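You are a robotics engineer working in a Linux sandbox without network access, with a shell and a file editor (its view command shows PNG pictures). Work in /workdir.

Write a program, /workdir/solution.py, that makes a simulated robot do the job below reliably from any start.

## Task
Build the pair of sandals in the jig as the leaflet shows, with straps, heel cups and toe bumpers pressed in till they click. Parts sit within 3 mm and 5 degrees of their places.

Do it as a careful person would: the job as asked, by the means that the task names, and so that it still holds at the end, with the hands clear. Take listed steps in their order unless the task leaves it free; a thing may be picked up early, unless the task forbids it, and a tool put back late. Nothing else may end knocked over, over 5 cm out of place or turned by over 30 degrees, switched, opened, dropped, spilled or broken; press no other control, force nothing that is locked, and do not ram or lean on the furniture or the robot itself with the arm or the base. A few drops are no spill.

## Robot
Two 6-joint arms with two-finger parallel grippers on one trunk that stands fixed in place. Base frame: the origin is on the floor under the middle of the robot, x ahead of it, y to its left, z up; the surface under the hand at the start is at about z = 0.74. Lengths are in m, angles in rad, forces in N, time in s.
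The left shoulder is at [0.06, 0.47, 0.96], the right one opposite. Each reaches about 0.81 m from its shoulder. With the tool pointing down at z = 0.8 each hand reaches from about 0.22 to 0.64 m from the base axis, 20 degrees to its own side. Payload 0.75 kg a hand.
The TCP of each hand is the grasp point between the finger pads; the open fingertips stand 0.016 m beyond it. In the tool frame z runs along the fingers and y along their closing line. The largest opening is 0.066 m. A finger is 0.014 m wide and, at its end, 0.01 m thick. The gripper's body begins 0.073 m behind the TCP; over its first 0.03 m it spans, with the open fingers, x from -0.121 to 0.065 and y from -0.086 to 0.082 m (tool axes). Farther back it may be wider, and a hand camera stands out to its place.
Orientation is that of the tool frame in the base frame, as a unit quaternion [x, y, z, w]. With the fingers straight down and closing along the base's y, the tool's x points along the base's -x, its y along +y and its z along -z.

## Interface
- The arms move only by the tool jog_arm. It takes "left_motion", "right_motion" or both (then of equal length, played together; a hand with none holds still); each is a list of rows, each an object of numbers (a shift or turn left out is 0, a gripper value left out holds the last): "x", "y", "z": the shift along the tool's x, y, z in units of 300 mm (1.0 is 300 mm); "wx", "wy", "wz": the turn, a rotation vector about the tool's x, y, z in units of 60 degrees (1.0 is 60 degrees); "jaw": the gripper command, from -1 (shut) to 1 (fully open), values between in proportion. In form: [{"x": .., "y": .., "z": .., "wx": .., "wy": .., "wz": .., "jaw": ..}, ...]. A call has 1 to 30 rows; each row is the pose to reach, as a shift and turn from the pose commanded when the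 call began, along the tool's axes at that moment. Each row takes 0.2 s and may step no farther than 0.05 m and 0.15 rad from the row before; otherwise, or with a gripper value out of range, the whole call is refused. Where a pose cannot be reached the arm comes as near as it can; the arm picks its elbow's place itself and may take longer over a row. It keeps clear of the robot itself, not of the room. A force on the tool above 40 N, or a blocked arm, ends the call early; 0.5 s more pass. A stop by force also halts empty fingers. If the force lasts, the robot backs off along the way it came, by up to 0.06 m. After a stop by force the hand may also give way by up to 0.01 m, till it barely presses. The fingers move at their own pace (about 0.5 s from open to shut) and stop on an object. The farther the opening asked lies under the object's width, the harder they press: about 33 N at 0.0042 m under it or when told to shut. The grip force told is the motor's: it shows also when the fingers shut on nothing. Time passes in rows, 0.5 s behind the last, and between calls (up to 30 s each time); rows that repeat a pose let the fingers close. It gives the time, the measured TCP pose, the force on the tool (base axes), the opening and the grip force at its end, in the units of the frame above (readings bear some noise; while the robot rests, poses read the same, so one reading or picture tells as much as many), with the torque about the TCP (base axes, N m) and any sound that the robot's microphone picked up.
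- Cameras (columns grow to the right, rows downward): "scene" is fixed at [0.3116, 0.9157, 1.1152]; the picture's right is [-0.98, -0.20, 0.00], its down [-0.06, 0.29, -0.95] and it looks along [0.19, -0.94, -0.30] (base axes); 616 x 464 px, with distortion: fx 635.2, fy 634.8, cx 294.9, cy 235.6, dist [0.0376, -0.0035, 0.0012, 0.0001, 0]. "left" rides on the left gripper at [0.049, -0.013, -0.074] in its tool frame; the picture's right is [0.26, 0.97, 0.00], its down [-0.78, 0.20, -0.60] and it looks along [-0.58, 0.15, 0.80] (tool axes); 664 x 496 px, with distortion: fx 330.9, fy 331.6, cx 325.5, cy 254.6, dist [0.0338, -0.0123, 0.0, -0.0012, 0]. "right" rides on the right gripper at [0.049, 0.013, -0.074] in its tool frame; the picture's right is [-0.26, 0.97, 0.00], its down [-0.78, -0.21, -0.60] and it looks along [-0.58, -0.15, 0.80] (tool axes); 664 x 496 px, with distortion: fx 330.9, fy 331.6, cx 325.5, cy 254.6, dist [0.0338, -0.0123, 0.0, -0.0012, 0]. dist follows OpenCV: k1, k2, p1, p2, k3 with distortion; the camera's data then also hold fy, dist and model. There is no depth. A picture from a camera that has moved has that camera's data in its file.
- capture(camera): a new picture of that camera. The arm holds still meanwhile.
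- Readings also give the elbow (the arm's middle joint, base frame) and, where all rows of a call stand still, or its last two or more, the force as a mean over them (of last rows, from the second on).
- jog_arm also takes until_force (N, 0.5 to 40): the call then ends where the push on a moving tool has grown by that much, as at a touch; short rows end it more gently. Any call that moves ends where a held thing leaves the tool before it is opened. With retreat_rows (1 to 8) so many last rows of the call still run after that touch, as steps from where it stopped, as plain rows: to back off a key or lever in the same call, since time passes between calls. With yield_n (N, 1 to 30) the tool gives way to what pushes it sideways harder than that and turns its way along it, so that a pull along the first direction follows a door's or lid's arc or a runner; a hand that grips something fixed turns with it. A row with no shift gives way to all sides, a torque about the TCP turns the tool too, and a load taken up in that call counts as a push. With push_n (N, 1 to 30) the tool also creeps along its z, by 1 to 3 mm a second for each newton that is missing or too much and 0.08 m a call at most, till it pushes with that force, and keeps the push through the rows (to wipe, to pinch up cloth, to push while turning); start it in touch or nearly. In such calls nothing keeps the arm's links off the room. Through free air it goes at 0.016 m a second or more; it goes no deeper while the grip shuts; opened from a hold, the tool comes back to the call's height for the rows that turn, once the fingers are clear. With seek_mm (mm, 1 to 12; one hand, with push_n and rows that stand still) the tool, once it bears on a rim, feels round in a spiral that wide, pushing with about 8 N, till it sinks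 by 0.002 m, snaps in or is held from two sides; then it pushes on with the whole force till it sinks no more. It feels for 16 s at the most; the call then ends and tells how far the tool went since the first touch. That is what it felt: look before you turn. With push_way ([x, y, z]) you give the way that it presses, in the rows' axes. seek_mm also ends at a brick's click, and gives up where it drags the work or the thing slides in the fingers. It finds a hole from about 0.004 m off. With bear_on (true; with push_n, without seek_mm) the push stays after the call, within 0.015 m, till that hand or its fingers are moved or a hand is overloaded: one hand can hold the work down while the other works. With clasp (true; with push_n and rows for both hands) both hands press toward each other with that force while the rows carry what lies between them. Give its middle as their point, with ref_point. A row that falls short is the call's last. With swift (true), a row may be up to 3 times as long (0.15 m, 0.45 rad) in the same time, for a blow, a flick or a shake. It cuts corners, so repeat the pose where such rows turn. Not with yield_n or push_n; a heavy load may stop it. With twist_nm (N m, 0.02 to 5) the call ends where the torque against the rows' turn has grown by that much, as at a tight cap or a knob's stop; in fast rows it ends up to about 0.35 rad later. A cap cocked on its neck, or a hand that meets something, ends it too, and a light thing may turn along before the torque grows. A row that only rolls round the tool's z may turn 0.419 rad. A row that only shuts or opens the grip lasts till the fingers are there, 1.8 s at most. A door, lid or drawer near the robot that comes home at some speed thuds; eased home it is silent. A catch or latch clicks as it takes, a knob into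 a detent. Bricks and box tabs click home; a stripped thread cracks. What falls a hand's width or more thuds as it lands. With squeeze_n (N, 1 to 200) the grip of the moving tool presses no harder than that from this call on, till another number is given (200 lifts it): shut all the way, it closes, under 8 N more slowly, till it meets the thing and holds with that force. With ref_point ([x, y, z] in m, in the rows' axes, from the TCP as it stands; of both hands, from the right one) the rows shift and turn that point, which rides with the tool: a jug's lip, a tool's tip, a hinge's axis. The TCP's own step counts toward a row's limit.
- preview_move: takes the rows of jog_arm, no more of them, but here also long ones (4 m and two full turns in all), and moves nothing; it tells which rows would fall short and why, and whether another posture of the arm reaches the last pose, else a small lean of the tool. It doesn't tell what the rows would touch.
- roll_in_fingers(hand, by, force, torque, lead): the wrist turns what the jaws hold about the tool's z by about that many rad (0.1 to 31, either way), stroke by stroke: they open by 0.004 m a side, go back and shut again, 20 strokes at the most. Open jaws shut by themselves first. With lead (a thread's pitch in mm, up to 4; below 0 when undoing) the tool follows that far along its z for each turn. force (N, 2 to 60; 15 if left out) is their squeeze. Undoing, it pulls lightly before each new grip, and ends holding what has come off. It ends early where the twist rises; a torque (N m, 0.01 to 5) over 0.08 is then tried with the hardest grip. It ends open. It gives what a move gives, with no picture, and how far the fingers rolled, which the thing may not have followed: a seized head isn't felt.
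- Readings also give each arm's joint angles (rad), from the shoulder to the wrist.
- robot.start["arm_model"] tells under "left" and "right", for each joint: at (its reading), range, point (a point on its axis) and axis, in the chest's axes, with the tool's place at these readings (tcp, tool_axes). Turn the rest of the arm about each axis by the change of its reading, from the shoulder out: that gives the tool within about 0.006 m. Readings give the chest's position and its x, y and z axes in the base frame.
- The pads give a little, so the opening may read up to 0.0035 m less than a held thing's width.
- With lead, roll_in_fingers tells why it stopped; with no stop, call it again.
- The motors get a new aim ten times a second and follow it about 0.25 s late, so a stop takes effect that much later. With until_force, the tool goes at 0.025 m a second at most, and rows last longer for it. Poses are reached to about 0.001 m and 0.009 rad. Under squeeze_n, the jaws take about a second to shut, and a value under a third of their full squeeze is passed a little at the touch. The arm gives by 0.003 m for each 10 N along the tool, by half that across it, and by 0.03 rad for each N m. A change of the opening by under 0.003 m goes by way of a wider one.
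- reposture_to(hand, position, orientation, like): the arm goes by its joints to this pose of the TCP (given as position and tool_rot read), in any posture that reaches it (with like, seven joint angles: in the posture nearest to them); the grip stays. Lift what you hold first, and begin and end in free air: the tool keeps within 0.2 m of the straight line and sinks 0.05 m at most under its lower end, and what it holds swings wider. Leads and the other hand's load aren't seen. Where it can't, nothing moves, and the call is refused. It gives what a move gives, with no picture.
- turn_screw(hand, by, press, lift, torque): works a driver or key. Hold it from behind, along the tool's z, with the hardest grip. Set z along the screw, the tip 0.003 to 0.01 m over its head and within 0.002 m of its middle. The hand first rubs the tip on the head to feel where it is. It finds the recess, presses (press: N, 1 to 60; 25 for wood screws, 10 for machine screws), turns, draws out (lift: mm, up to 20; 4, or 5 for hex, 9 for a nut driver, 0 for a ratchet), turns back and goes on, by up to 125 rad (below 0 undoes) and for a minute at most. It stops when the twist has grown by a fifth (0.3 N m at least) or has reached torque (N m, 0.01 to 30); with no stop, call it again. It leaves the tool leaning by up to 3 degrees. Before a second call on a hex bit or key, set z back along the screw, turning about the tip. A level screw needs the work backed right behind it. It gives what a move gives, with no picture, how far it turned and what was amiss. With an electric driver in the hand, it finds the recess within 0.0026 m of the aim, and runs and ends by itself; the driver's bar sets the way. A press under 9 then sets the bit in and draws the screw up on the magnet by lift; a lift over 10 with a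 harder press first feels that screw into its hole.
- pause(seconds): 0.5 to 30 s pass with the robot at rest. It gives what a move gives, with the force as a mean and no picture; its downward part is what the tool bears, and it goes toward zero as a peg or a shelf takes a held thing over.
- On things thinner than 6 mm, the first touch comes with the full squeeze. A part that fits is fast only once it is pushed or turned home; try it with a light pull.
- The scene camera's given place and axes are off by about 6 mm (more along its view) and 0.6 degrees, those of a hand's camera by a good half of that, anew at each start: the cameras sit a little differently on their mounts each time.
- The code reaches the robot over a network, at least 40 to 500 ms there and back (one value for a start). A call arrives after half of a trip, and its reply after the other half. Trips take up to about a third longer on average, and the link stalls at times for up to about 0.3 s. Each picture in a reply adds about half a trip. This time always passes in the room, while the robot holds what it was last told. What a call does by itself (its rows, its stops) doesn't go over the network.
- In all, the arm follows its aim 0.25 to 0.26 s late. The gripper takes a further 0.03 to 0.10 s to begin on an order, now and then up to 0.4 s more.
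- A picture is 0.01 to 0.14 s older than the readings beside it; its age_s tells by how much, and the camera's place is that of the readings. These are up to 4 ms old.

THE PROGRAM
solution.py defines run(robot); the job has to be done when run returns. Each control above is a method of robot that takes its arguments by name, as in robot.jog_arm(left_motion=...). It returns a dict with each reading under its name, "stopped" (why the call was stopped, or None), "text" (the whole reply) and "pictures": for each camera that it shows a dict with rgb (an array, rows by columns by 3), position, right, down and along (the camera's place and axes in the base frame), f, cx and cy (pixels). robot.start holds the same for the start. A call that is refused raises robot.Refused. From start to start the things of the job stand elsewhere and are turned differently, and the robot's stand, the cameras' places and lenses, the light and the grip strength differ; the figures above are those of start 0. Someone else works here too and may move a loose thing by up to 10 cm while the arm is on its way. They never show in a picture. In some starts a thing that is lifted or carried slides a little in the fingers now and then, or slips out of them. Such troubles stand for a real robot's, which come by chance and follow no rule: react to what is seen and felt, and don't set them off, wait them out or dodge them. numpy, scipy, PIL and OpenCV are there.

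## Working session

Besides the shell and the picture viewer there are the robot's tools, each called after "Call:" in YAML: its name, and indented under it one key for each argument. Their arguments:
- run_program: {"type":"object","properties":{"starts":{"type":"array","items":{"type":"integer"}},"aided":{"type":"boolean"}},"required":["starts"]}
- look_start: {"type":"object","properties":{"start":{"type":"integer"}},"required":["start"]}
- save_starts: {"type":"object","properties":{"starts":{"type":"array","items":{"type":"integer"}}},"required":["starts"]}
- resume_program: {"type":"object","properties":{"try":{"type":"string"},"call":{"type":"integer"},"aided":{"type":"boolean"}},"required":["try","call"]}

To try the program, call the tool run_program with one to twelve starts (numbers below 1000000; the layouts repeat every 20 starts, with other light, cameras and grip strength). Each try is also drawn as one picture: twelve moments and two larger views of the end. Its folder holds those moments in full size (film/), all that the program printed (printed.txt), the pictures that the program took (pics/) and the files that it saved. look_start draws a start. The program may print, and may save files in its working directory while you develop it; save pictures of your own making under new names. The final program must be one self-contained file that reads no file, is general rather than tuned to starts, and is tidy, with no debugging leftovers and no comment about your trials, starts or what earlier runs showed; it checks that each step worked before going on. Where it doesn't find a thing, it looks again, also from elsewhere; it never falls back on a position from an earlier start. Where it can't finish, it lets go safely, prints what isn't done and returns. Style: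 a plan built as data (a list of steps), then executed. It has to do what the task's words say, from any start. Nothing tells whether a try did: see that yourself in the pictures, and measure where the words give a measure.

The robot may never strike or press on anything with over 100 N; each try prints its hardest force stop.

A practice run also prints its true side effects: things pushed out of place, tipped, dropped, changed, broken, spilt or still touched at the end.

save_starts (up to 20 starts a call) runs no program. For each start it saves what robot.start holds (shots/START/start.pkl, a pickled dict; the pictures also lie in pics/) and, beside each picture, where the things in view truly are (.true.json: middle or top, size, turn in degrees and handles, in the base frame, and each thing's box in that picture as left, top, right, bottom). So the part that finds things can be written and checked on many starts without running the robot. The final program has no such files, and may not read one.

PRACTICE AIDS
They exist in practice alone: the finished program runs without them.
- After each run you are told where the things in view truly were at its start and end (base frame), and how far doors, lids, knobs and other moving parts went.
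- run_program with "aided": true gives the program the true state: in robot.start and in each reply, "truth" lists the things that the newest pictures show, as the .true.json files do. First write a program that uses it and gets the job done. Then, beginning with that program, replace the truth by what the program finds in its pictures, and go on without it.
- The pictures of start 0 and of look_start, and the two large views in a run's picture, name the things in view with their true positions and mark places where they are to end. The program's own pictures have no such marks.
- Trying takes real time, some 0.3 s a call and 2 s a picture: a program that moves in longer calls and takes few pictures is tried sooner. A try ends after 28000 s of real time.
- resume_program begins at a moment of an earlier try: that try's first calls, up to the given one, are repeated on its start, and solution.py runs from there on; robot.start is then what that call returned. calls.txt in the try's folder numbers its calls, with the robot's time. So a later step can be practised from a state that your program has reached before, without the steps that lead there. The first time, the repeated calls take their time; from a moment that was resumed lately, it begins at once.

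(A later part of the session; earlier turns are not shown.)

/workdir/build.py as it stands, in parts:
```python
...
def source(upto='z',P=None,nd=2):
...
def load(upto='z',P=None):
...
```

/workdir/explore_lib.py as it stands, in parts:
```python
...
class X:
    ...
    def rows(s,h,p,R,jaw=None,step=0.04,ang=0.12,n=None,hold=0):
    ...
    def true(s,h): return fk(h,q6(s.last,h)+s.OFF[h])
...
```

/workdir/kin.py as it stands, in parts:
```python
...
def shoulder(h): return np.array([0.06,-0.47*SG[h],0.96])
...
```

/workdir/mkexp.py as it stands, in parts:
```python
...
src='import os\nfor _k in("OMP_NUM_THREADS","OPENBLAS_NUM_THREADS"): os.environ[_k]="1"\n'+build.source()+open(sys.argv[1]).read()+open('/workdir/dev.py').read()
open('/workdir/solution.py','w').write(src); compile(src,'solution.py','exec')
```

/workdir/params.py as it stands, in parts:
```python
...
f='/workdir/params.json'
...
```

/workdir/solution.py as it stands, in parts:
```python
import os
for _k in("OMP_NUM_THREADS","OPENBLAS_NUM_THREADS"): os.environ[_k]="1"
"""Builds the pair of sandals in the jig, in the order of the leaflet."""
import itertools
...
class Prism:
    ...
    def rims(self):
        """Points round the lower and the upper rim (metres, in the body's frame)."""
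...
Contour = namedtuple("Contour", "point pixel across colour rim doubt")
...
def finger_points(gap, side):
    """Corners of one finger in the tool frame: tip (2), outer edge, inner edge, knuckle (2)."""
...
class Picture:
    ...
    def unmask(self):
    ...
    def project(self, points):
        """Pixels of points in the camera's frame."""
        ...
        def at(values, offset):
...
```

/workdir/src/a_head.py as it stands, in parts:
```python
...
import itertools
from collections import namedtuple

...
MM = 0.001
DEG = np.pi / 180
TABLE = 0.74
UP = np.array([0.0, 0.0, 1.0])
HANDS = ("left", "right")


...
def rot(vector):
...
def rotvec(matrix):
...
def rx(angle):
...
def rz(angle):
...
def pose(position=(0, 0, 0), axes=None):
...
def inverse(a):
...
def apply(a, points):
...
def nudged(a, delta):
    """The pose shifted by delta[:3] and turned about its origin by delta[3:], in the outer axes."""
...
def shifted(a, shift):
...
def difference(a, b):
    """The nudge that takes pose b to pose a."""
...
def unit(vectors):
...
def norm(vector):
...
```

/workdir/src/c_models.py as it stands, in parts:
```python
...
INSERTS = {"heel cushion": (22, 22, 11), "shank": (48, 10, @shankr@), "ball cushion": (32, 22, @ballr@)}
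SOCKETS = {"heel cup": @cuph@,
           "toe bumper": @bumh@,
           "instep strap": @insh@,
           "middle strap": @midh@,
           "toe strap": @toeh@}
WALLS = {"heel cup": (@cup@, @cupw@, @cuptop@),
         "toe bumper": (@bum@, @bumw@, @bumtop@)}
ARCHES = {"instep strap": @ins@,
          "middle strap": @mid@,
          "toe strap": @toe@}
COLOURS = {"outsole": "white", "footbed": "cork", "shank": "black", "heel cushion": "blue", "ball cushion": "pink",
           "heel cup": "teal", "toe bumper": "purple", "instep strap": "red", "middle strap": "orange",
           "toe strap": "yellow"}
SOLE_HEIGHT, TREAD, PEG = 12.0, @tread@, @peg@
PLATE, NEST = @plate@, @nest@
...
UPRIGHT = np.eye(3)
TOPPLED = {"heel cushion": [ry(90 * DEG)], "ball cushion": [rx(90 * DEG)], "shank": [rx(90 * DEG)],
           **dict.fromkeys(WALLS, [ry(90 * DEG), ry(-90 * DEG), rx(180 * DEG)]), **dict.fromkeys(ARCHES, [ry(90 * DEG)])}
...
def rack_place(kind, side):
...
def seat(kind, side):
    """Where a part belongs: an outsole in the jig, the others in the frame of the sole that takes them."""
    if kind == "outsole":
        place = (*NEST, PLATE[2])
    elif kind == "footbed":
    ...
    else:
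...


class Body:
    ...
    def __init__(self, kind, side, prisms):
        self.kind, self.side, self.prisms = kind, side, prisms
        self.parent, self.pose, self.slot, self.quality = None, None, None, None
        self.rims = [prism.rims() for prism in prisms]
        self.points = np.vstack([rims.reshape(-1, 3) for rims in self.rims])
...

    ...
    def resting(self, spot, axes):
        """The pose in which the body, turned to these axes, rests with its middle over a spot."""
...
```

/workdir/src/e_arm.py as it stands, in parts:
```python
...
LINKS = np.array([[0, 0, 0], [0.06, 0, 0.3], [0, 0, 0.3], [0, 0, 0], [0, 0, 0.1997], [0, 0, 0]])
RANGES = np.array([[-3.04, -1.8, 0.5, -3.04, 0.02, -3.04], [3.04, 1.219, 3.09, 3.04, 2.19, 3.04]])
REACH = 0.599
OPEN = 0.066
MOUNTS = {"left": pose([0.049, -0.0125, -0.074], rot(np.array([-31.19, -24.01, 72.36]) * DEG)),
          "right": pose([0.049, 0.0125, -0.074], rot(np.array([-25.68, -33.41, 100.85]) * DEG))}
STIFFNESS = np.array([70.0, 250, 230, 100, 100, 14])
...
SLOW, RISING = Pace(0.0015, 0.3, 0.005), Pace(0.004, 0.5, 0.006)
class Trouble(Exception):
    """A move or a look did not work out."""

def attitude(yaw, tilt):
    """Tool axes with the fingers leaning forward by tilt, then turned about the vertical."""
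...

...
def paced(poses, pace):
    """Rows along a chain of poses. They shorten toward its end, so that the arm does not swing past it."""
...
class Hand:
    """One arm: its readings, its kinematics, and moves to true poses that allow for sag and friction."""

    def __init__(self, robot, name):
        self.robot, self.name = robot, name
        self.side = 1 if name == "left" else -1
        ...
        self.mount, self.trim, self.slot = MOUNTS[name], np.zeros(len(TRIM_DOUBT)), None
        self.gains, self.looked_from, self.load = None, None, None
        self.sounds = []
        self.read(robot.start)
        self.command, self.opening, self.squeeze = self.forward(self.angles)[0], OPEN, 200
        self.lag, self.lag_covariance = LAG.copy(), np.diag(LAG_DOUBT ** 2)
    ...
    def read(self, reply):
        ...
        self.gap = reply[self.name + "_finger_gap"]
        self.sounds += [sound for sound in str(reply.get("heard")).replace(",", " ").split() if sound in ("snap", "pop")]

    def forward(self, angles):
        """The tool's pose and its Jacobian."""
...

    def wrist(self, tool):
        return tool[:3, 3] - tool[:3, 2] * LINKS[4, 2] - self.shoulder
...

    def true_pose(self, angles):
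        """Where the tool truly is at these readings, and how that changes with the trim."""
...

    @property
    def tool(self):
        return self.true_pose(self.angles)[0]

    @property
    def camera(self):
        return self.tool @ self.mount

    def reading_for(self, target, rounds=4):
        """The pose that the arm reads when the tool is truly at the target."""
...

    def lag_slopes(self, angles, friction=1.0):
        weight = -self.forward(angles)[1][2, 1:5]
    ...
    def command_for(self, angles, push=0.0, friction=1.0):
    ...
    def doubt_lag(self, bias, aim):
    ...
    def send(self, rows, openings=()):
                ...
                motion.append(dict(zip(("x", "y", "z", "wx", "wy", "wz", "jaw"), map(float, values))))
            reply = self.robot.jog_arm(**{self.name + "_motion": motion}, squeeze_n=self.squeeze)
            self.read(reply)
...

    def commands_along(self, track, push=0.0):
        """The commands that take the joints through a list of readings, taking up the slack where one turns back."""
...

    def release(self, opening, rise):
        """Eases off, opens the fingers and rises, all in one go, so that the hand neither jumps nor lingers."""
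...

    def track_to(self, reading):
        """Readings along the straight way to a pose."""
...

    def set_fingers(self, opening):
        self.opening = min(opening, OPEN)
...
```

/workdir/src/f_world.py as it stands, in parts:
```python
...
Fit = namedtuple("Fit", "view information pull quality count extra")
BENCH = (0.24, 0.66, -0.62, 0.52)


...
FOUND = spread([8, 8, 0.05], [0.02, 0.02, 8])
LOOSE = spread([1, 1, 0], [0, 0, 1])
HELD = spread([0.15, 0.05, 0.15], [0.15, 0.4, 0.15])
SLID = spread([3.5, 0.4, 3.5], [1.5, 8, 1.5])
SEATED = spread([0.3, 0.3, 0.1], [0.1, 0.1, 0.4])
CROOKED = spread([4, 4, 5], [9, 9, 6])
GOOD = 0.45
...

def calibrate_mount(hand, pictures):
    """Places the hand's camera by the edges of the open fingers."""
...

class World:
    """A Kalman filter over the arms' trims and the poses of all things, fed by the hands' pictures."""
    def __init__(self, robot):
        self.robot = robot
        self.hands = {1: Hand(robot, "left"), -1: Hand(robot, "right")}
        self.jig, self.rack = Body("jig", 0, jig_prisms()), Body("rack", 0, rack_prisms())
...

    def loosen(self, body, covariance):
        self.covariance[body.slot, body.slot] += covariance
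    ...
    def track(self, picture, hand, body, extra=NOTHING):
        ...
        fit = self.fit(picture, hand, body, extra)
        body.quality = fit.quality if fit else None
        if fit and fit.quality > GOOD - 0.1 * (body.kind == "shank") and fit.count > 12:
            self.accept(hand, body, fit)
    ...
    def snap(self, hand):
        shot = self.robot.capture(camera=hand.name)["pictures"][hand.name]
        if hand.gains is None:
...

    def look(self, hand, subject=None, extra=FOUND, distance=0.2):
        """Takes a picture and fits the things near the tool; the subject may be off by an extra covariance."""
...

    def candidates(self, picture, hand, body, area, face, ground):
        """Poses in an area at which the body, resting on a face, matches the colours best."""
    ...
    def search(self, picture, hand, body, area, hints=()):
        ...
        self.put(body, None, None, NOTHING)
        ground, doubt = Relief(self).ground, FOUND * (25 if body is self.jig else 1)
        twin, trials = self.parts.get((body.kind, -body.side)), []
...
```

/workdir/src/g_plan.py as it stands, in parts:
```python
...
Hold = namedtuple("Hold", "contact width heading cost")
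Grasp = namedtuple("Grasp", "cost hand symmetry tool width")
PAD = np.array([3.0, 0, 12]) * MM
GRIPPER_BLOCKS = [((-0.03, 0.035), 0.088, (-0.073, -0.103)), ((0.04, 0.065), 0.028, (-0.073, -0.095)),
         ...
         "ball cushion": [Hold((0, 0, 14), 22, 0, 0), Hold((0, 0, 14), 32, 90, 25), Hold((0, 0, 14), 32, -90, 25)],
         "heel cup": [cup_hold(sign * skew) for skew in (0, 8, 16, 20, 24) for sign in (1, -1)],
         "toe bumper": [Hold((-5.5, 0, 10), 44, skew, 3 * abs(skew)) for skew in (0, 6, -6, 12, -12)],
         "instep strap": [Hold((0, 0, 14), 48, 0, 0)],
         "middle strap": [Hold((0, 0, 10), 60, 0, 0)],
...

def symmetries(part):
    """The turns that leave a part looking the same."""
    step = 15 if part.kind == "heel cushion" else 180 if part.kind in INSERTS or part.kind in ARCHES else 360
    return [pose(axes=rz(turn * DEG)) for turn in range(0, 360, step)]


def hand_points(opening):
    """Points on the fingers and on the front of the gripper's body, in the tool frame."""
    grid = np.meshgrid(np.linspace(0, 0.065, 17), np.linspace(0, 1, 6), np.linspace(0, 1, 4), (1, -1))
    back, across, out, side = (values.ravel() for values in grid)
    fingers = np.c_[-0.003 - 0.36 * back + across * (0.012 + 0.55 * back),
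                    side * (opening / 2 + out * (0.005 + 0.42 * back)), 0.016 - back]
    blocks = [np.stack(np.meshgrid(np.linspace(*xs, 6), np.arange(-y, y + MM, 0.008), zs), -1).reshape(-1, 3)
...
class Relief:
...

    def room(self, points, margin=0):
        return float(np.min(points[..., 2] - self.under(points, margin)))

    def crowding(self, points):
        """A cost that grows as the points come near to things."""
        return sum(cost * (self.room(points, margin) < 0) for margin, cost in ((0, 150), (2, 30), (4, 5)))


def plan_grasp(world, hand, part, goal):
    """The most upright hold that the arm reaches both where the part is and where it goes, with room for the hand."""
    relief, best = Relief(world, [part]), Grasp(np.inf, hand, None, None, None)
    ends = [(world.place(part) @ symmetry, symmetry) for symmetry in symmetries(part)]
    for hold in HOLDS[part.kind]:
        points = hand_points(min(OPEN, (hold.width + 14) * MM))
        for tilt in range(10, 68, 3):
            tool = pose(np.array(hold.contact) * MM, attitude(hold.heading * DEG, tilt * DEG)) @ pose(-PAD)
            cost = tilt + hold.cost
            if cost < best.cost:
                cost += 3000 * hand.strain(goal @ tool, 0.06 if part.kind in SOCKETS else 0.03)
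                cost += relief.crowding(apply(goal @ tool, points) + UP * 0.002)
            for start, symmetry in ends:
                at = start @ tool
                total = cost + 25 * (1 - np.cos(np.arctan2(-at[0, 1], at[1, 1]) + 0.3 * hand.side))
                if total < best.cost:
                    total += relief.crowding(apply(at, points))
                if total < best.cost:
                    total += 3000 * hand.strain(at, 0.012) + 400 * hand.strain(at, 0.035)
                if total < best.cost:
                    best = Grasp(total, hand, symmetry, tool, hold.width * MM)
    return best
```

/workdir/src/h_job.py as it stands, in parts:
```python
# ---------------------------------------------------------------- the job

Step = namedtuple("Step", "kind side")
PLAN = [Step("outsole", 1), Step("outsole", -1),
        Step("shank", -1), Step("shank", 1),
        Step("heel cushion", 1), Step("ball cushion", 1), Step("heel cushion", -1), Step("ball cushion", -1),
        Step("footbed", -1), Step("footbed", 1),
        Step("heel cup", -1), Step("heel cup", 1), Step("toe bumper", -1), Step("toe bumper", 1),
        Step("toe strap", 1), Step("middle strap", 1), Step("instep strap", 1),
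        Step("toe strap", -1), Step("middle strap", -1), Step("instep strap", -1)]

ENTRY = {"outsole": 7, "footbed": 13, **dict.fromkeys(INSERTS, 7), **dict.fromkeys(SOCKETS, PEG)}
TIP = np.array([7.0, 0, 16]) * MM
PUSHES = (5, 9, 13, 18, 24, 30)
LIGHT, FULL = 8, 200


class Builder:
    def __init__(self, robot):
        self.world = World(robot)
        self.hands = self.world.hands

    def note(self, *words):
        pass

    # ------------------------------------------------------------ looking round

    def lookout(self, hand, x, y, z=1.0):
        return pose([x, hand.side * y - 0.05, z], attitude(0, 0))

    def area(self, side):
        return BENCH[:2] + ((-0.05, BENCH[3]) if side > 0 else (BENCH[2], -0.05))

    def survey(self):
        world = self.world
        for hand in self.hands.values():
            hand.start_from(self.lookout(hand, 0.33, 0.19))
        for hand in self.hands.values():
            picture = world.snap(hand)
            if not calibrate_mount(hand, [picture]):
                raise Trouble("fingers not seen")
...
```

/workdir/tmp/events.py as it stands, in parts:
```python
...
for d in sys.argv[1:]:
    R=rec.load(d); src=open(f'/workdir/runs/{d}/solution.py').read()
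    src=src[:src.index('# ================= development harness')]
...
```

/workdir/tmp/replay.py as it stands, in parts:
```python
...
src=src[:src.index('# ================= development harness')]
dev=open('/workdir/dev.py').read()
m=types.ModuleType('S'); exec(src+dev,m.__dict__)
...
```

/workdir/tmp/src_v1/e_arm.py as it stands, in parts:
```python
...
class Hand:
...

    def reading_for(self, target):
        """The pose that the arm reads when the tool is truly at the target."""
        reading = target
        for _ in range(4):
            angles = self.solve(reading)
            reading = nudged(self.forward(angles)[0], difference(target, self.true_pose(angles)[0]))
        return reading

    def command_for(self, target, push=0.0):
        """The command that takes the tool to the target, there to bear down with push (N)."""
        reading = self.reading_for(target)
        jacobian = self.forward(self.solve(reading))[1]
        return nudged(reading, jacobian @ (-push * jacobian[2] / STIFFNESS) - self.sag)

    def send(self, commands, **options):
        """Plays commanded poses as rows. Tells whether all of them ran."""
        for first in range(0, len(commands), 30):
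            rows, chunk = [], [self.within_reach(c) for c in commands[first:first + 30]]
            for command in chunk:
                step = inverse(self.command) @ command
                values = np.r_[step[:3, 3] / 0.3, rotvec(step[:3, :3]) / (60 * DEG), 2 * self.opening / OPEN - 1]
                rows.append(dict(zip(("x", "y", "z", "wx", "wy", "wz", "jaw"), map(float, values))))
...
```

```bash
cd /workdir; cp -r src /tmp/src_bak_3; python - <<'EOF'
def edit(p,*pairs):
    s=open(p).read()
    for a,b in pairs:
        assert s.count(a)==1,(p,a,s.count(a)); s=s.replace(a,b)
    open(p,'w').write(s)
def between(p,a,b):
    s=open(p).read(); i=s.index(a); j=s.index(b,i) if b else len(s); return s[i:j]

edit('src/a_head.py',("from collections import namedtuple","from collections import Counter, namedtuple\nfrom contextlib import suppress"),
 ('HANDS = ("left", "right")\n','MIDLINE = -0.05\n'),
 ('UP = np.array([0.0, 0.0, 1.0])\n','UP = np.array([0.0, 0.0, 1.0])\nUNITS = np.repeat([MM, DEG], 3)\n'))
edit('src/c_models.py',("        place = (*NEST, PLATE[2])","        place = (*NEST, 5)"),
 ("        self.parent, self.pose, self.slot, self.quality = None, None, None, None\n",
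  "        self.parent, self.pose, self.slot, self.quality = None, None, None, 0\n        self.last_place, self.askew = None, False\n"))

p='src/e_arm.py'
edit(p,
 ('''def attitude(''','''class Link:
    """The robot, with a count of the clicks that it has heard, less the pops of parts that came out again."""

    def __init__(self, robot):
        self.robot, self.clicks = robot, 0

    def call(self, control, **arguments):
        try:
            reply = getattr(self.robot, control)(**arguments)
        except self.robot.Refused as refusal:
            raise Trouble(f"{control} was refused: {refusal}") from refusal
        heard = str(reply.get("heard"))
        self.clicks += heard.count("snap") - heard.count("pop")
        return reply


def attitude('''),
 ("    def __init__(self, robot, name):\n        self.robot, self.name = robot, name","    def __init__(self, link, name):\n        self.link, self.name = link, name"),
 ("        self.gains, self.looked_from, self.load = None, None, None\n        self.sounds = []\n        self.read(robot.start)",
  "        self.gains, self.looked_from, self.load, self.load_width = None, None, None, 0\n        self.read(link.robot.start)"),
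 ("self.forward(self.angles)[0], OPEN, 200","self.forward(self.angles)[0], OPEN, FULL"),
 ("OPEN = 0.066\n","OPEN = 0.066\nLIGHT, FULL = 8, 200\n"),
 (between(p,'        self.sounds += [',"    def forward"),'''
    @property
    def holding(self):
        return self.load is not None and self.gap > max(self.load_width - 0.012, 0.3 * self.load_width)

'''),
 (between(p,"    def wrist(","    def true_pose"),'''    def wrist(self, tools):
        return tools[..., :3, 3] - tools[..., :3, 2] * LINKS[4, 2] - self.shoulder

    def solve(self, tools):
        """The joint angles for a pose, or for many."""
        x, y, z = self.wrist(tools).T
        upper, lower, crank = norm(LINKS[1]), LINKS[2, 2], np.arctan2(LINKS[1, 0], LINKS[1, 2])
        span = np.minimum(x * x + y * y + z * z, REACH ** 2)
        bend = np.arccos(np.clip((span - upper ** 2 - lower ** 2) / (2 * upper * lower), -1, 1))
        waist = np.arctan2(y, x)
        lean = np.arctan2(np.hypot(x, y), z) - np.arctan2(lower * np.sin(bend), upper + lower * np.cos(bend))
        rest = Rotation.from_euler("ZY", np.array([waist, lean + bend]).T).inv().as_matrix() @ tools[..., :3, :3]
        wrist = (np.arctan2(rest[..., 1, 2], rest[..., 0, 2]), np.arccos(np.clip(rest[..., 2, 2], -1, 1)),
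                 np.arctan2(rest[..., 2, 1], -rest[..., 2, 0]))
        return self.signs * np.array([waist, lean - crank, bend + crank, *wrist]).T

'''),
 (between(p,"    def reading_for(","    def lag_slopes"),'''    def reading_for(self, target):
        """The pose that the arm reads when the tool is truly at the target."""
        reading = target
        for _ in range(4):
            angles = self.solve(reading)
            reading = nudged(self.forward(angles)[0], difference(target, self.true_pose(angles)[0]))
        return reading

    def strain(self, targets, reserve):
        """How far (rad) each of many true poses lies beyond the arm's easy range, with a reserve for the shoulder."""
        targets = pose(-self.trim[10:13]) @ targets @ pose(-self.trim[13:16], rot(-self.trim[16:19]))
        angles = self.solve(targets) - self.trim[:6]
        far = np.linalg.norm(targets[:, :2, 3] - self.shoulder[:2], axis=1)
        angles[:, 1:3] -= np.c_[far, far - norm(LINKS[1]) * np.sin(angles[:, 1] + 0.2)] * self.trim[6:8]
        margins = np.array([0.1, reserve, 0.16, 0.15, 0.15, 0.25])
        beyond = np.maximum(RANGES[0] + margins - angles, angles + margins - RANGES[1]).max(1)
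        straight_wrist = 0.1 - angles[:, 4] * np.cos(angles[:, 3])
        too_far = np.linalg.norm(self.wrist(targets), axis=1) - REACH
        return np.maximum(0, np.maximum(beyond, straight_wrist)) + 10 * np.maximum(0, too_far)

'''),
 (between(p,"            reply = self.robot.jog_arm","    def commands_along"),'''            reply = self.link.call("jog_arm", **{self.name + "_motion": motion}, squeeze_n=self.squeeze)
            self.read(reply)
            self.command = rows[first + len(motion) - 1]
            fell_short = reply["stopped"] or "out of reach" in reply["text"]
            if fell_short:
                self.command = self.forward(self.angles)[0]
                self.doubt_lag(0.002, 0.002)
            if self.load is not None and (not self.holding or "left the tool" in str(reply["stopped"])):
                self.load_width = np.inf
                raise Trouble(f"the {self.load} slipped from the fingers")
            if reply["stopped"]:
                raise Trouble(f"the {self.name} hand was {reply['stopped']}")
            if fell_short:
                return False
        return True

'''),
 (between(p,"    def release(","    def track_to"),'''    def release(self, opening, rise, push=0.0):
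        """Eases off to a push (N), opens the fingers and rises, all in one go, so that the hand does not jump."""
        eased = self.command_for(self.angles, push, friction=0.0)
        easing = paced([self.command, eased], SLOW) + [eased]
        away = self.commands_along(self.track_to(self.reading_for(shifted(self.tool, UP * rise))))
        before, self.opening, self.run = self.opening, min(opening, OPEN), np.zeros(6)
        self.send(easing + [eased] * 2 + paced([eased, *away], RISING), [before] * len(easing))

    def way_to(self, target):
        """True poses along the straight way to a target. A big turn goes the way round that the joints allow."""
        tool, shares = self.tool, np.linspace(0, 1, 25)
        delta, change = difference(target, tool), self.solve(self.reading_for(target)) - self.angles
        way = [nudged(tool, delta * share) for share in shares]
        if abs(change[3:]).max() > BIG_TURN:
            way = [pose(at[:3, 3], self.true_pose(self.angles + change * share)[0][:3, :3]) for at, share in zip(way, shares)]
        return way, abs(change[3:]).max() > BIG_TURN

'''),
 ("REACH = 0.599\n","REACH, BIG_TURN = 0.599, 1.6\n"),
 (between(p,"    def set_fingers(",None),'''    def shut(self, squeeze):
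        self.opening, self.squeeze = 0, squeeze
        self.send([self.command] * 3)

    def start_from(self, target):
        """Goes to a pose by the joints, so that the commanded pose is known exactly."""
        self.read(self.link.call("reposture_to", hand=self.name, position=target[:3, 3].tolist(),
                                 orientation=Rotation.from_matrix(target[:3, :3]).as_quat().tolist()))
        self.command = target


'''))

p='src/f_world.py'
edit(p,
 ("BENCH = (0.24, 0.66, -0.62, 0.52)\n",""),
 (between(p,"def calibrate_mount","class World"),'''def calibrate_mount(hand, picture):
    """Places the hand's camera by the edges of the open fingers. Tells whether they were seen."""
    def outline(view):
        points, ways = [], []
        for side in (1, -1):
            front, back, outer, inner = finger_points(hand.gap, side)[:4]
            for a, b, shares in ((outer, front, (0.5, 0.97, 14)), (front, back, (0.25, 0.75, 5)),
                                 (back, inner, (0.04, 0.6, 14))):
                points.append(a + np.linspace(*shares)[:, None] * (b - a))
                ways.append(np.tile((a - b) * side * 0.01, (shares[2], 1)))
        points = np.vstack(points)
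        pixels = picture.project(apply(view, points))
        across = unit(picture.project(apply(view, points + np.vstack(ways))) - pixels)[:, ::-1] * [1, -1]
        count = len(points)
        return Contour(points, pixels, across, np.full(count, "black", object), np.zeros(count, bool), np.full(count, 0.3))

    expected, covariance = inverse(MOUNTS[hand.name]), spread([3, 3, 4], [0.25] * 3)
    picture.unmask()
    start = coarse_search(picture, outline(expected), expected, covariance, np.random.default_rng(0))
    fit = fit_edges(picture, outline, expected, covariance, start)
    if fit is None or fit.quality < 0.6:
        return False
    hand.mount = inverse(fit.view)
    return True


'''),
 ('''        self.robot = robot
        self.hands = {1: Hand(robot, "left"), -1: Hand(robot, "right")}''','''        self.link = Link(robot)
        self.hands = {1: Hand(self.link, "left"), -1: Hand(self.link, "right")}'''),
 ('''    def loosen(self''','''    def lose(self, body):
        if body.pose is not None:
            body.last_place = self.place(body)
        self.put(body, None, None, NOTHING)

    def level(self, body, height):
        """Takes it as known that a body lies flat at a height in its parent."""
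        up = body.pose[:3, 2]
        miss = np.r_[0, 0, body.pose[2, 3] - height, np.cross(UP, up)]
        information = np.linalg.pinv(spread([0, 0, 0.1], [0.05, 0.05, 0]))
        self.update(np.eye(len(self.covariance))[body.slot], information, -information @ miss)

    def loosen(self'''),
 ("        body.quality = fit.quality if fit else None\n","        body.quality = fit.quality if fit else 0\n"),
 ('self.robot.capture(camera=hand.name)','self.link.call("capture", camera=hand.name)'),
 (between(p,"    def look(","    def candidates"),'''    def look(self, hand, subject=None, extra=NOTHING, distance=0.2):
        """Takes a picture and fits the things near the tool; the subject may be off by an extra covariance."""
        picture = self.snap(hand)
        for body in self.known():
            tip = apply(inverse(self.place(body)), hand.tool[:3, 3])
            if body.parent is None and body.side:
                self.loosen(body, LOOSE)
            if norm(np.clip(tip, *body.box) - tip) < distance and body is not subject and not isinstance(body.parent, Hand):
                self.track(picture, hand, body)
        if subject is not None and subject is not hand.load:
            self.track(picture, hand, subject, extra)
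        if hand.load is not None:
            self.loosen(hand.load, HELD)
            self.track(picture, hand, hand.load, extra if subject is hand.load else SLID)
        return picture

'''),
 ("ground, doubt = Relief(self).ground, FOUND * (25 if body is self.jig else 1)","ground, doubt = Relief(self).ground, FALLEN if hints else FOUND * (25 if body is self.jig else 1)"),
 ("CROOKED = spread","FALLEN = spread([8, 8, 1], [3, 3, 8])\nCROOKED = spread"),
 ("LOOSE = spread([1, 1, 0], [0, 0, 1])\n","LOOSE = spread([1, 1, 0], [0, 0, 1])\nRELEASED = spread([2, 2, 3], [2, 2, 2])\n"))

p='src/g_plan.py'
edit(p,
 ('''Grasp = namedtuple("Grasp", "cost hand symmetry tool width")
''','''Site = namedtuple("Site", "base pose entry cost")
Move = namedtuple("Move", "hand hold symmetry tool site")
FINGER_PLAY = 0.018
DIRECT_LIMIT, DETOUR_COST, COST_LIMIT = 250, 120, 900
'''),
 ('''for sign in (1, -1)],
''','''for sign in (1, -1)]
         + [Hold((7.5, 0, 22), 46, 180, 10), Hold((4, 16.6, 33), 7, 42, 150), Hold((4, -16.6, 33), 7, -42, 150)],
'''),
 ("for skew in (0, 6, -6, 12, -12)],","for skew in (0, 6, -6, 12, -12)]\n         + [Hold((-5.5, 0, 10), 44, 180, 10)],"),
 ("[cup_hold(sign * skew) for skew in (0, 8, 16, 20, 24) for sign in (1, -1)]","[cup_hold(skew) for skew in (0, 8, -8, 16, -16, 20, -20, 24, -24)]"),
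 (between(p,"def symmetries","def hand_points"),'''def symmetries(part):
    """The turns that leave a part looking the same."""
    step = 15 if part.kind == "heel cushion" else 180 if part.kind in INSERTS or part.kind in ARCHES else 360
    flips = [np.eye(4)] + [pose(UP * part.box[1, 2], rx(np.pi))] * (part.kind in INSERTS)
    return np.array([flip @ pose(axes=rz(turn * DEG)) for flip in flips for turn in range(0, 360, step)])


def opening_for(hold):
    return min(OPEN, hold.width * MM + FINGER_PLAY)


'''),
 (between(p,"    def room(",None),'''    def room(self, points, margin=0):
        """The least height of a set of points, or of each of many sets, over the things."""
        return np.min(points[..., 2] - self.under(points, margin), -1)

    def crowding(self, points):
        """A cost that grows as the points come near to things."""
        nearness = sum(cost * (self.room(points, margin) < 0) for margin, cost in ((0, 150), (2, 30), (4, 5)))
        return nearness + COST_LIMIT * (self.room(points, -3) < -0.003)


def tool_costs(hand, relief, tools, opening, reserve):
    """How awkward each of many tool poses is: leaning, turned, at the edge of the arm's range or near to things."""
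    tilt, roll = np.arctan2(-tools[:, 2, 0], -tools[:, 2, 2]) / DEG, np.arcsin(np.clip(tools[:, 2, 1], -1, 1)) / DEG
    heading = np.arctan2(-tools[:, 0, 1], tools[:, 1, 1])
    costs = 0.5 * abs(tilt - 10) + 1.5 * abs(roll) + 12 * (1 - np.cos(heading + 0.3 * hand.side))
    costs[(abs(tilt) > 68) | (abs(roll) > 40)] = np.inf
    fair = np.flatnonzero(np.isfinite(costs))
    if len(fair):
        costs[fair] += 3000 * hand.strain(tools[fair], reserve) + 400 * hand.strain(tools[fair], 0.035)
    costs[costs > COST_LIMIT / 2] = np.inf
    fair, points = np.flatnonzero(np.isfinite(costs)), hand_points(opening)
    for first in range(0, len(fair), 100):
        chosen = fair[first:first + 100]
        costs[chosen] += relief.crowding(points @ tools[chosen, :3, :3].transpose(0, 2, 1) + tools[chosen, None, :3, 3])
    return costs


def rest_sites(world, relief, part):
    """Where a part may be put down on its way: in its slot of the rack, or any way round on a free spot of the bench."""
    faces = [(face, 40) for face in TOPPLED.get(part.kind, [])]
    if part.kind not in ARCHES:
        faces.append((UPRIGHT, 100 if part.kind in WALLS else 0))
    sites = [Site(world.rack, rack_place(part.kind, part.side), PEG, 0)] if part.kind in SOCKETS else []
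    spots = sorted(itertools.product(np.arange(0.3, 0.57, 0.02), np.arange(0, 0.45, 0.02)),
                   key=lambda spot: np.hypot(spot[0] - 0.44, spot[1] - 0.24))
    margin = 15 if part.radius > 0.05 else 40
    for side, (face, cost), turn in itertools.product((1, -1), faces, range(0, 360, 30)):
        places = (part.resting([x, MIDLINE + side * y, TABLE], rz(turn * DEG) @ face) for x, y in spots)
        free = (place for place in places if relief.room(apply(place, part.points[::4]), margin) > -0.002)
        sites += [Site(None, place, 0, cost) for place in itertools.islice(free, 1)]
    return sites


def plan_move(world, part, goal, setbacks):
    """The first move of the easiest way to a goal: straight there if it can be, else by regrasping on the way."""
    relief, turns = Relief(world, [part]), symmetries(part)
    leans = [(tilt, shallow) for tilt in range(-170, 190, 3) for shallow in (0, 3)]
    tools = {hold: np.array([pose(np.array(hold.contact) * MM, attitude(hold.heading * DEG, tilt * DEG))
                             @ pose(-PAD - UP * shallow * MM) for tilt, shallow in leans]) for hold in HOLDS[part.kind]}
    ways = list(itertools.product(world.hands.values(), tools))
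    own = np.array([hold.cost + 5 * shallow + 25 * (hand.side != part.side) + 30 * setbacks[part, hand, hold]
                    for hand, hold in ways for _, shallow in leans])

    def costs_at(place, reserve):
        """For each turn of the part and each grasp, what it costs to have the hand there."""
        return np.hstack([tool_costs(hand, relief, (place @ turns[:, None] @ tools[hold]).reshape(-1, 4, 4),
                                     opening_for(hold), reserve).reshape(len(turns), -1) for hand, hold in ways])

    def costs_of(site):
        return costs_at(shifted(world.place(site.base) @ site.pose, UP * 0.002), 0.06 if site.entry == PEG else 0.03)

    start, sites, ends = costs_at(world.place(part), 0.012), [goal], [costs_of(goal).min(0)]
    if np.min(start.min(0) + own + ends[0]) > DIRECT_LIMIT:
        sites += rest_sites(world, relief, part)
        ends += [costs_of(site).min(0) for site in sites[1:]]
    ends, onward = np.array(ends), np.r_[0, np.full(len(sites) - 1, np.inf)]
    for _ in range(2):
        onward = np.min(ends + own + np.min(ends + onward[:, None], 0), 1) + [DETOUR_COST + site.cost for site in sites]
        onward[0] = 0
    totals = start.min(0) + own + ends + onward[:, None]
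    site, grasp = np.unravel_index(np.argmin(totals), totals.shape)
    if max(start[:, grasp].min(), ends[site, grasp], totals[site, grasp] / 2) > COST_LIMIT:
        raise Trouble(f"no hand can take the {part} where it lies")
    hand, hold = ways[grasp // len(leans)]
    before, after = turns[np.argmin(start[:, grasp])], turns[np.argmin(costs_of(sites[site])[:, grasp])]
    world.note("plan", str(part), hand.name, hold, leans[grasp % len(leans)], "cost", round(totals[site, grasp]), "start", round(start[:, grasp].min()), "end", round(ends[site, grasp]), "site", site)
    return Move(hand, hold, before @ inverse(after), after @ tools[hold][grasp % len(leans)], sites[site])


def aim(hand, spot, point, heading, tilt, reserve):
    """The tool pose that has a point of the tool on a spot, as near to a heading and a tilt (degrees) as the arm allows."""
    options = np.array(list(itertools.product(range(-90, 91, 5), range(-10, 62, 2))))
    tools = np.array([pose(spot, attitude(*option * DEG)) for option in options]) @ pose(-point)
    return tools[np.argmin(3000 * hand.strain(tools, reserve) + abs(options - [heading, tilt]) @ [0.6, 0.5])]


'''))
open('src/h_job.py','w').write('''# ---------------------------------------------------------------- the job

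Step = namedtuple("Step", "action arguments")
PLAN = [Step("calibrate", [1]), Step("calibrate", [-1]), Step("find_jig", []),
        Step("survey", [1]), Step("survey", [-1]),
        Step("fit", ["outsole", 1]), Step("fit", ["outsole", -1]),
        Step("fit", ["shank", -1]), Step("fit", ["shank", 1]),
        Step("fit", ["heel cushion", 1]), Step("fit", ["ball cushion", 1]),
        Step("fit", ["heel cushion", -1]), Step("fit", ["ball cushion", -1]),
        Step("check", [INSERTS, 1]), Step("check", [INSERTS, -1]),
        Step("fit", ["footbed", -1]), Step("fit", ["footbed", 1]),
        Step("fit", ["heel cup", -1]), Step("fit", ["heel cup", 1]),
        Step("fit", ["toe bumper", -1]), Step("fit", ["toe bumper", 1]),
        Step("fit", ["toe strap", 1]), Step("fit", ["middle strap", 1]), Step("fit", ["instep strap", 1]),
        Step("fit", ["toe strap", -1]), Step("fit", ["middle strap", -1]), Step("fit", ["instep strap", -1]),
        Step("check", [SOCKETS, -1]), Step("check", [SOCKETS, 1])]
ATTEMPTS = 6

# How deep (mm) a part sinks into its place, and how high its worst corner may stand for it to count as in there.
ENTRY = {"outsole": 7, "footbed": 13, **dict.fromkeys(INSERTS, 7), **dict.fromkeys(SOCKETS, PEG)}
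PROUD = {"outsole": 2, "footbed": 2, **dict.fromkeys(INSERTS, 4), **dict.fromkeys(SOCKETS, PEG - 5)}
ASIDES = ((0, 0), (0, 0), (1.2, 0), (-1.2, 0), (0, 1.2), (0, -1.2))
LOOKOUTS = ((0.33, 0.19), (0.36, 0.36), (0.42, 0.36), (0.30, 0.30), (0.42, 0.22))
TIP = np.array([7.0, 0, 16]) * MM


class Builder:
    def __init__(self, robot):
        self.world = World(robot)
        self.hands, self.parts, self.link = self.world.hands, self.world.parts, self.world.link
        self.part, self.setbacks = None, Counter()

    # ------------------------------------------------------------ moving about

    def travel(self, hand, target):
        """Goes up, over everything on the way, and down to the target or as near above it as is safe."""
        relief, points = Relief(self.world), hand_points(hand.opening)
        if hand.load is not None:
            points = np.vstack([points, apply(hand.load.pose, hand.load.points[::3])])
        way, roundabout = hand.way_to(target)
        rooms = [min(relief.room(apply(at, points), 15), apply(at, points)[:, 2].min() - TABLE - 0.018) for at in way]
        height = max(at[2, 3] - room for at, room in zip(way, rooms)) + 0.012
        rise = [way[0]] * int(way[0][2, 3] < height - 0.004)
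        for stop in rise + way[8:17:8] * int(roundabout) + [target]:
            hand.move(shifted(stop, UP * max(0, height - stop[2, 3])))

    def park(self, hand):
        hand.opening = OPEN
        self.travel(hand, pose([0.38, MIDLINE + hand.side * 0.3, 0.92], attitude(0, 10 * DEG)))

    def make_way_for(self, hand):
        other = self.hands[-hand.side]
        if other.side * (other.tool[1, 3] - MIDLINE) < 0.25 or other.tool[2, 3] < 0.88:
            self.park(other)

    def peer(self, spot, distance, heading=0, tilt=10):
        """Brings the nearer hand's camera before a spot, and returns that hand."""
        hand = self.hands[1 if spot[1] > self.world.jig.pose[1, 3] else -1]
        self.make_way_for(hand)
        hand.opening = OPEN
        self.travel(hand, aim(hand, spot, UP * distance, heading, tilt, 0.02))
        return hand

    # ------------------------------------------------------------ looking round

    def lookouts(self, hand):
        """Takes the hand to one place after another from which it overlooks its half of the bench."""
        for x, y in LOOKOUTS:
            target = pose([x, MIDLINE + hand.side * y, 1.0], attitude(0, 0))
            if hand.looked_from is None:
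                with suppress(Trouble):
                    hand.start_from(target)
            if norm(difference(hand.command, target)) > 0.001:
                hand.move(target)
            yield

    def calibrate(self, side):
        hand = self.hands[side]
        if not any(calibrate_mount(hand, self.world.snap(hand)) for _ in self.lookouts(hand)):
            raise Trouble(f"the {hand.name} camera does not show the fingers")

    def find_jig(self):
        """Finds the jig, and behind it the rack with its parts."""
        world = self.world
        for hand in self.hands.values():
            for _ in self.lookouts(hand):
                picture = world.snap(hand)
                if world.search(picture, hand, world.jig, (0.24, 0.66, -0.4, 0.3)):
                    world.put(world.rack, None, world.jig.pose @ pose([0.18, 0, 0]), spread([15, 15, 0.05], [0.02, 0.02, 2]))
                    for kind, side in itertools.product(SOCKETS, (1, -1)):
                        world.put(self.parts[kind, side], world.rack, rack_place(kind, side), SEATED)
                    if world.track(picture, hand, world.rack):
                        return
                world.lose(world.rack)
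                for part in self.parts.values():
                    world.put(part, None, None, NOTHING)
        raise Trouble("the jig and the rack are not to be seen")

    def survey(self, side):
        """Finds the loose parts of one sandal. Any that stay unseen are sought when their turn comes."""
        world, hand = self.world, self.hands[side]
        loose = [self.parts[kind, side] for kind in COLOURS if kind not in SOCKETS]
        area = (0.26, 0.62, *sorted(MIDLINE + side * np.array([0.11, 0.57])))
        for number, _ in enumerate(self.lookouts(hand)):
            picture = world.look(hand, distance=0.6)
            missing = [part for part in loose if part.pose is None and not world.search(picture, hand, part, area)]
            if number and not missing:
                break
        world.note("survey", hand.name, number, [(p.kind, round(p.quality, 2)) for p in loose if p.pose is not None])

    def locate(self, part):
        """Seeks a part that has strayed: round its last place first, then all over the bench."""
        world, seat_site = self.world, self.seat_site(part)
        hints = [self.place_of(seat_site)] + ([] if part.last_place is None else [part.last_place])
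        last = apply(hints[-1], part.middle)[:2]
        if part.kind in SOCKETS:
            hints.append(world.place(world.rack) @ rack_place(part.kind, part.side))
        spots = [last + step for step in ((0, 0), (-0.07, 0.07), (-0.07, -0.07), (0.06, 0))]
        grid = itertools.product((0.33, 0.55), MIDLINE + np.linspace(-0.48, 0.48, 7))
        for x, y in spots + sorted(grid, key=lambda spot: norm(spot - last)):
            hand = self.peer([x, y, TABLE], 0.17)
            picture = world.look(hand, distance=0.35)
            area = (max(x - 0.2, 0.2), min(x + 0.2, 0.74), y - 0.2, y + 0.2)
            if world.search(picture, hand, part, area, hints) and self.examine(part, hints):
                break
            world.put(part, None, None, NOTHING)
        else:
            raise Trouble(f"the {part} is nowhere to be seen")
        part.askew = True
        part.pose = part.pose @ max(symmetries(part), key=lambda turn: (part.pose @ turn)[2, 2])
        if self.is_in(part):
            world.hand_over(part, seat_site.base, SEATED * 4)
        elif part.kind not in SOCKETS and part.pose[2, 2] > np.cos(5 * DEG) and \\
                np.ptp(np.r_[apply(part.pose, part.rims[-1][0])[:, 2], TABLE]) < 0.003:
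            part.askew = False
            world.level(part, TABLE)
        world.note("located", str(part), part.askew, np.round(world.place(part)[:3, 3], 4), np.round(rotvec(world.place(part)[:3, :3]) / DEG))

    def examine(self, part, hints):
        """Looks at a part from close by and from several sides, until two views agree. Tells whether they did."""
        world, agreeing = self.world, 0
        for heading, tilt in ((-35, 24), (35, 24), (0, 0), (-60, 10), (60, 10)):
            place = world.place(part)
            x, y, z = apply(place, part.middle)
            hand = self.peer([x, y, z], 0.05 + 0.4 * part.radius, heading, tilt)
            picture = world.look(hand, part, CROOKED)
            world.note("examine", str(part), round(part.quality, 2), np.round(difference(world.place(part), place) / UNITS, 1))
            if part.quality > 0.6:
                agreeing += 1
            elif world.search(picture, hand, part, (x - 0.07, x + 0.07, y - 0.07, y + 0.07), [world.place(part), *hints]):
                agreeing = 1
            elif agreeing:
                world.put(part, None, place, FALLEN)
            else:
                return False
            if agreeing == 2 and part.quality > 0.6:
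                return True
        return False

    # ------------------------------------------------------------ where a part is, against where it is to go

    def seat_site(self, part):
        base = self.parts["footbed" if part.kind in SOCKETS else "outsole", part.side]
        return Site(self.world.jig if part.kind == "outsole" else base, seat(part.kind, part.side), ENTRY[part.kind], 0)

    def place_of(self, site):
        return self.world.place(site.base) @ site.pose

    def miss(self, part, site, aside=(0, 0)):
        """How far (mm) a part is off a site at its worst corner: sideways, and upward."""
        offset = inverse(self.place_of(site)) @ self.world.place(part)
        offset = offset @ max(symmetries(part), key=lambda turn: np.trace((offset @ turn)[:3, :3]))
        delta, (length, width) = difference(offset, np.eye(4)), abs(part.box[:, :2]).max(0)
        twist = abs(delta[5]) * max(length, width) * (part.kind != "heel cushion")
        self.world.last_miss = np.round(delta / UNITS, 1)  # note
        return norm(delta[:2] / MM - aside) + twist / MM, (delta[2] + abs(delta[3:5]) @ [width, length]) / MM

    def is_in(self, part):
        if part.pose is None or self.seat_site(part).base.pose is None or isinstance(part.parent, Hand):
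            return False
        sideways, upward = self.miss(part, self.seat_site(part))
        return sideways < 4.5 and -7 < upward < PROUD[part.kind]

    # ------------------------------------------------------------ picking

    def sight(self, part, move):
        """Hovers over a part with open fingers. Tells whether it lies where the move takes it to lie."""
        world, hand = self.world, move.hand
        expected = world.place(part)
        tool = expected @ move.tool
        hover = shifted(tool, UP * (apply(expected, part.points)[:, 2].max() + 0.03 - tool[2, 3]))
        self.make_way_for(hand)
        hand.opening = opening_for(move.hold)
        self.travel(hand, hover)
        if norm(difference(hand.tool, hover)[:3]) > 0.008:
            hand.move(hover)
        picture = world.look(hand, part, CROOKED if part.askew else FOUND if part.parent is None else SEATED * 9)
        moved = difference(world.place(part), expected)
        world.note("seen", round(part.quality, 2), np.round(moved / UNITS, 1))
        if part not in picture.seen:
            world.lose(part)
            return False
        return norm(moved[:3]) < 0.012 and norm(moved[3:]) < 10 * DEG

    def reach(self, hand, target):
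        """Lowers the open fingers round a part."""
        if norm(difference(hand.tool, target)[:2]) > 0.003:
            hand.move(shifted(target, UP * (hand.tool[2, 3] - target[2, 3] - 0.006)))
        for attempt in range(8):
            hand.approach(target)
            miss = np.abs(difference(hand.tool, target)[:3] @ target[:3, :3]) / MM
            self.world.note("reach", np.round(difference(hand.tool, target) / UNITS, 1))
            if miss[1] < 3 and norm(miss[::2]) < 1.8 + 0.4 * attempt:
                return
        raise Trouble(f"the {hand.name} hand did not get to the {self.part}")

    def square_up(self, part, move):
        """Shut fingers draw a loose part to their middle, and turn one with flat sides to their pads."""
        tool = move.hand.tool
        held, nominal = inverse(tool) @ part.pose, inverse(move.tool)
        if part.kind in INSERTS:
            closing = held[:3, :3] @ move.tool[:3, 1]
            held = nudged(held, np.r_[0, 0, 0, np.cross(closing, [0, 1, 0])])
        part.pose = tool @ shifted(held, [0, -apply(held @ inverse(nominal), PAD)[1], 0])

    def pick(self, part, move):
        world, hand, width = self.world, move.hand, move.hold.width * MM
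        self.reach(hand, world.place(part) @ move.tool)
        hand.shut(LIGHT if part.kind in SOCKETS else FULL)
        world.note("gap", hand.gap, width)
        if not max(width - 0.006, 0.002) < hand.gap < width + 0.004:
            raise Trouble(f"the fingers did not close on the {part}")
        if part.parent is None:
            self.square_up(part, move)
        world.loosen(part, RELEASED if part.askew else LOOSE * 4 if part.parent is None else SEATED)
        world.look(hand, part, CROOKED * part.askew)
        if part.kind in INSERTS and part.parent is None:
            self.square_up(part, move)
        world.hand_over(part, hand, HELD * (25 if part.askew else 4))
        hand.load, hand.load_width, start = part, width, hand.tool
        world.note("held", round(part.quality, 2), np.round(difference(inverse(part.pose), move.tool) / UNITS, 1))
        if part.kind in SOCKETS or part.askew:
            hand.move(shifted(start, UP * (ENTRY[part.kind] + 8) * MM), SLOW)
            world.note("drawn", np.round(difference(hand.tool, start)[:3] / MM, 1), hand.gap)
            if hand.tool[2, 3] - start[2, 3] < ENTRY[part.kind] * MM:
                hand.move(start, SLOW)
                self.let_go(hand, None)
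                raise Trouble(f"the {part} is stuck")
        if part.kind not in WALLS or move.hold.heading % 180 == 0:
            hand.squeeze = FULL

    # ------------------------------------------------------------ putting down

    def tool_for(self, part, site, height, aside=(0, 0)):
        place = self.place_of(site)
        return shifted(place, (place[:3, :2] @ aside + UP * height) * MM) @ inverse(part.pose)

    def line_up(self, hand, site, height, aside):
        """Hovers with the part over a site until the camera shows it true. Tells whether it came near enough."""
        part = hand.load
        for _ in range(4):
            for attempt in range(5):
                hand.approach(self.tool_for(part, site, height, aside))
                if self.miss(part, site, aside)[0] < 0.7 + 0.2 * attempt:
                    break
            self.world.look(hand)
            error = self.miss(part, site, aside)[0]
            self.world.note("hover", attempt, self.world.last_miss, round(part.quality, 2))
            if error < 1.2:
                break
        return error < 2.5

    def sink(self, hand, site, height, push, aside=(0, 0)):
        """Lowers the part to a height (mm) over a site, with a push (N). Gives the height that it came to."""
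        hand.move(self.tool_for(hand.load, site, height, aside), SLOW, push)
        self.world.note("sink", height, push, self.miss(hand.load, site) and self.world.last_miss, self.link.clicks)
        return self.miss(hand.load, site)[1]

    def enter(self, hand, site):
        """Gets the part started in its holes or its pocket, lifting it again wherever it meets a rim."""
        part, started = hand.load, site.entry - 2.7
        for aside in ASIDES:
            if self.line_up(hand, site, site.entry + (5 if part.radius > 0.05 else 4), aside):
                if any(self.sink(hand, site, site.entry - 4.5, push, aside) < started for push in (1.5, 2.5)):
                    return
                self.world.look(hand, part)
                if self.miss(part, site)[1] < started:
                    return
                self.world.note("blocked", self.world.last_miss)
        raise Trouble(f"the {part} does not go into the {site.base}")

    def put(self, hand, site):
        world, part = self.world, hand.load
        clicking = part.kind in SOCKETS and site.base not in (None, world.rack)
        self.travel(hand, self.tool_for(part, site, site.entry + 10))
        if site.base is not None and site.base.side:
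            world.loosen(site.base, spread([0.3, 0.3, 0], [0, 0, 0.15]))
        world.look(hand)
        if site.base is None:
            hand.approach(self.tool_for(part, site, 6))
            self.sink(hand, site, -1, 2)
        else:
            self.enter(hand, site)
            clicks = self.link.clicks
            for push in (5, 9) if clicking else (4, 8):
                if self.sink(hand, site, 0, push) < 1.2 and not clicking or self.link.clicks > clicks:
                    break
        self.let_go(hand, site.base, 3 * clicking)
        picture = world.look(hand, part, CROOKED)
        world.note("placed", str(part), self.miss(part, site) and world.last_miss, round(part.quality, 2), self.link.clicks)
        if part not in picture.seen or not self.is_in(part):
            world.lose(part)

    def let_go(self, hand, base, push=0):
        world, part = self.world, hand.load
        top = apply(world.place(part), part.points)[:, 2].max()
        world.hand_over(part, base, RELEASED)
        hand.load, part.askew = None, True
        hand.release(hand.load_width + FINGER_PLAY, max(top + 0.028 - hand.tool[2, 3], 0.02), push)

    # ------------------------------------------------------------ pressing home

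    def press(self, part):
        """Presses on a pegged part with the tips of the shut fingers, harder and harder until it clicks."""
        world, hand = self.world, self.hands[part.side]
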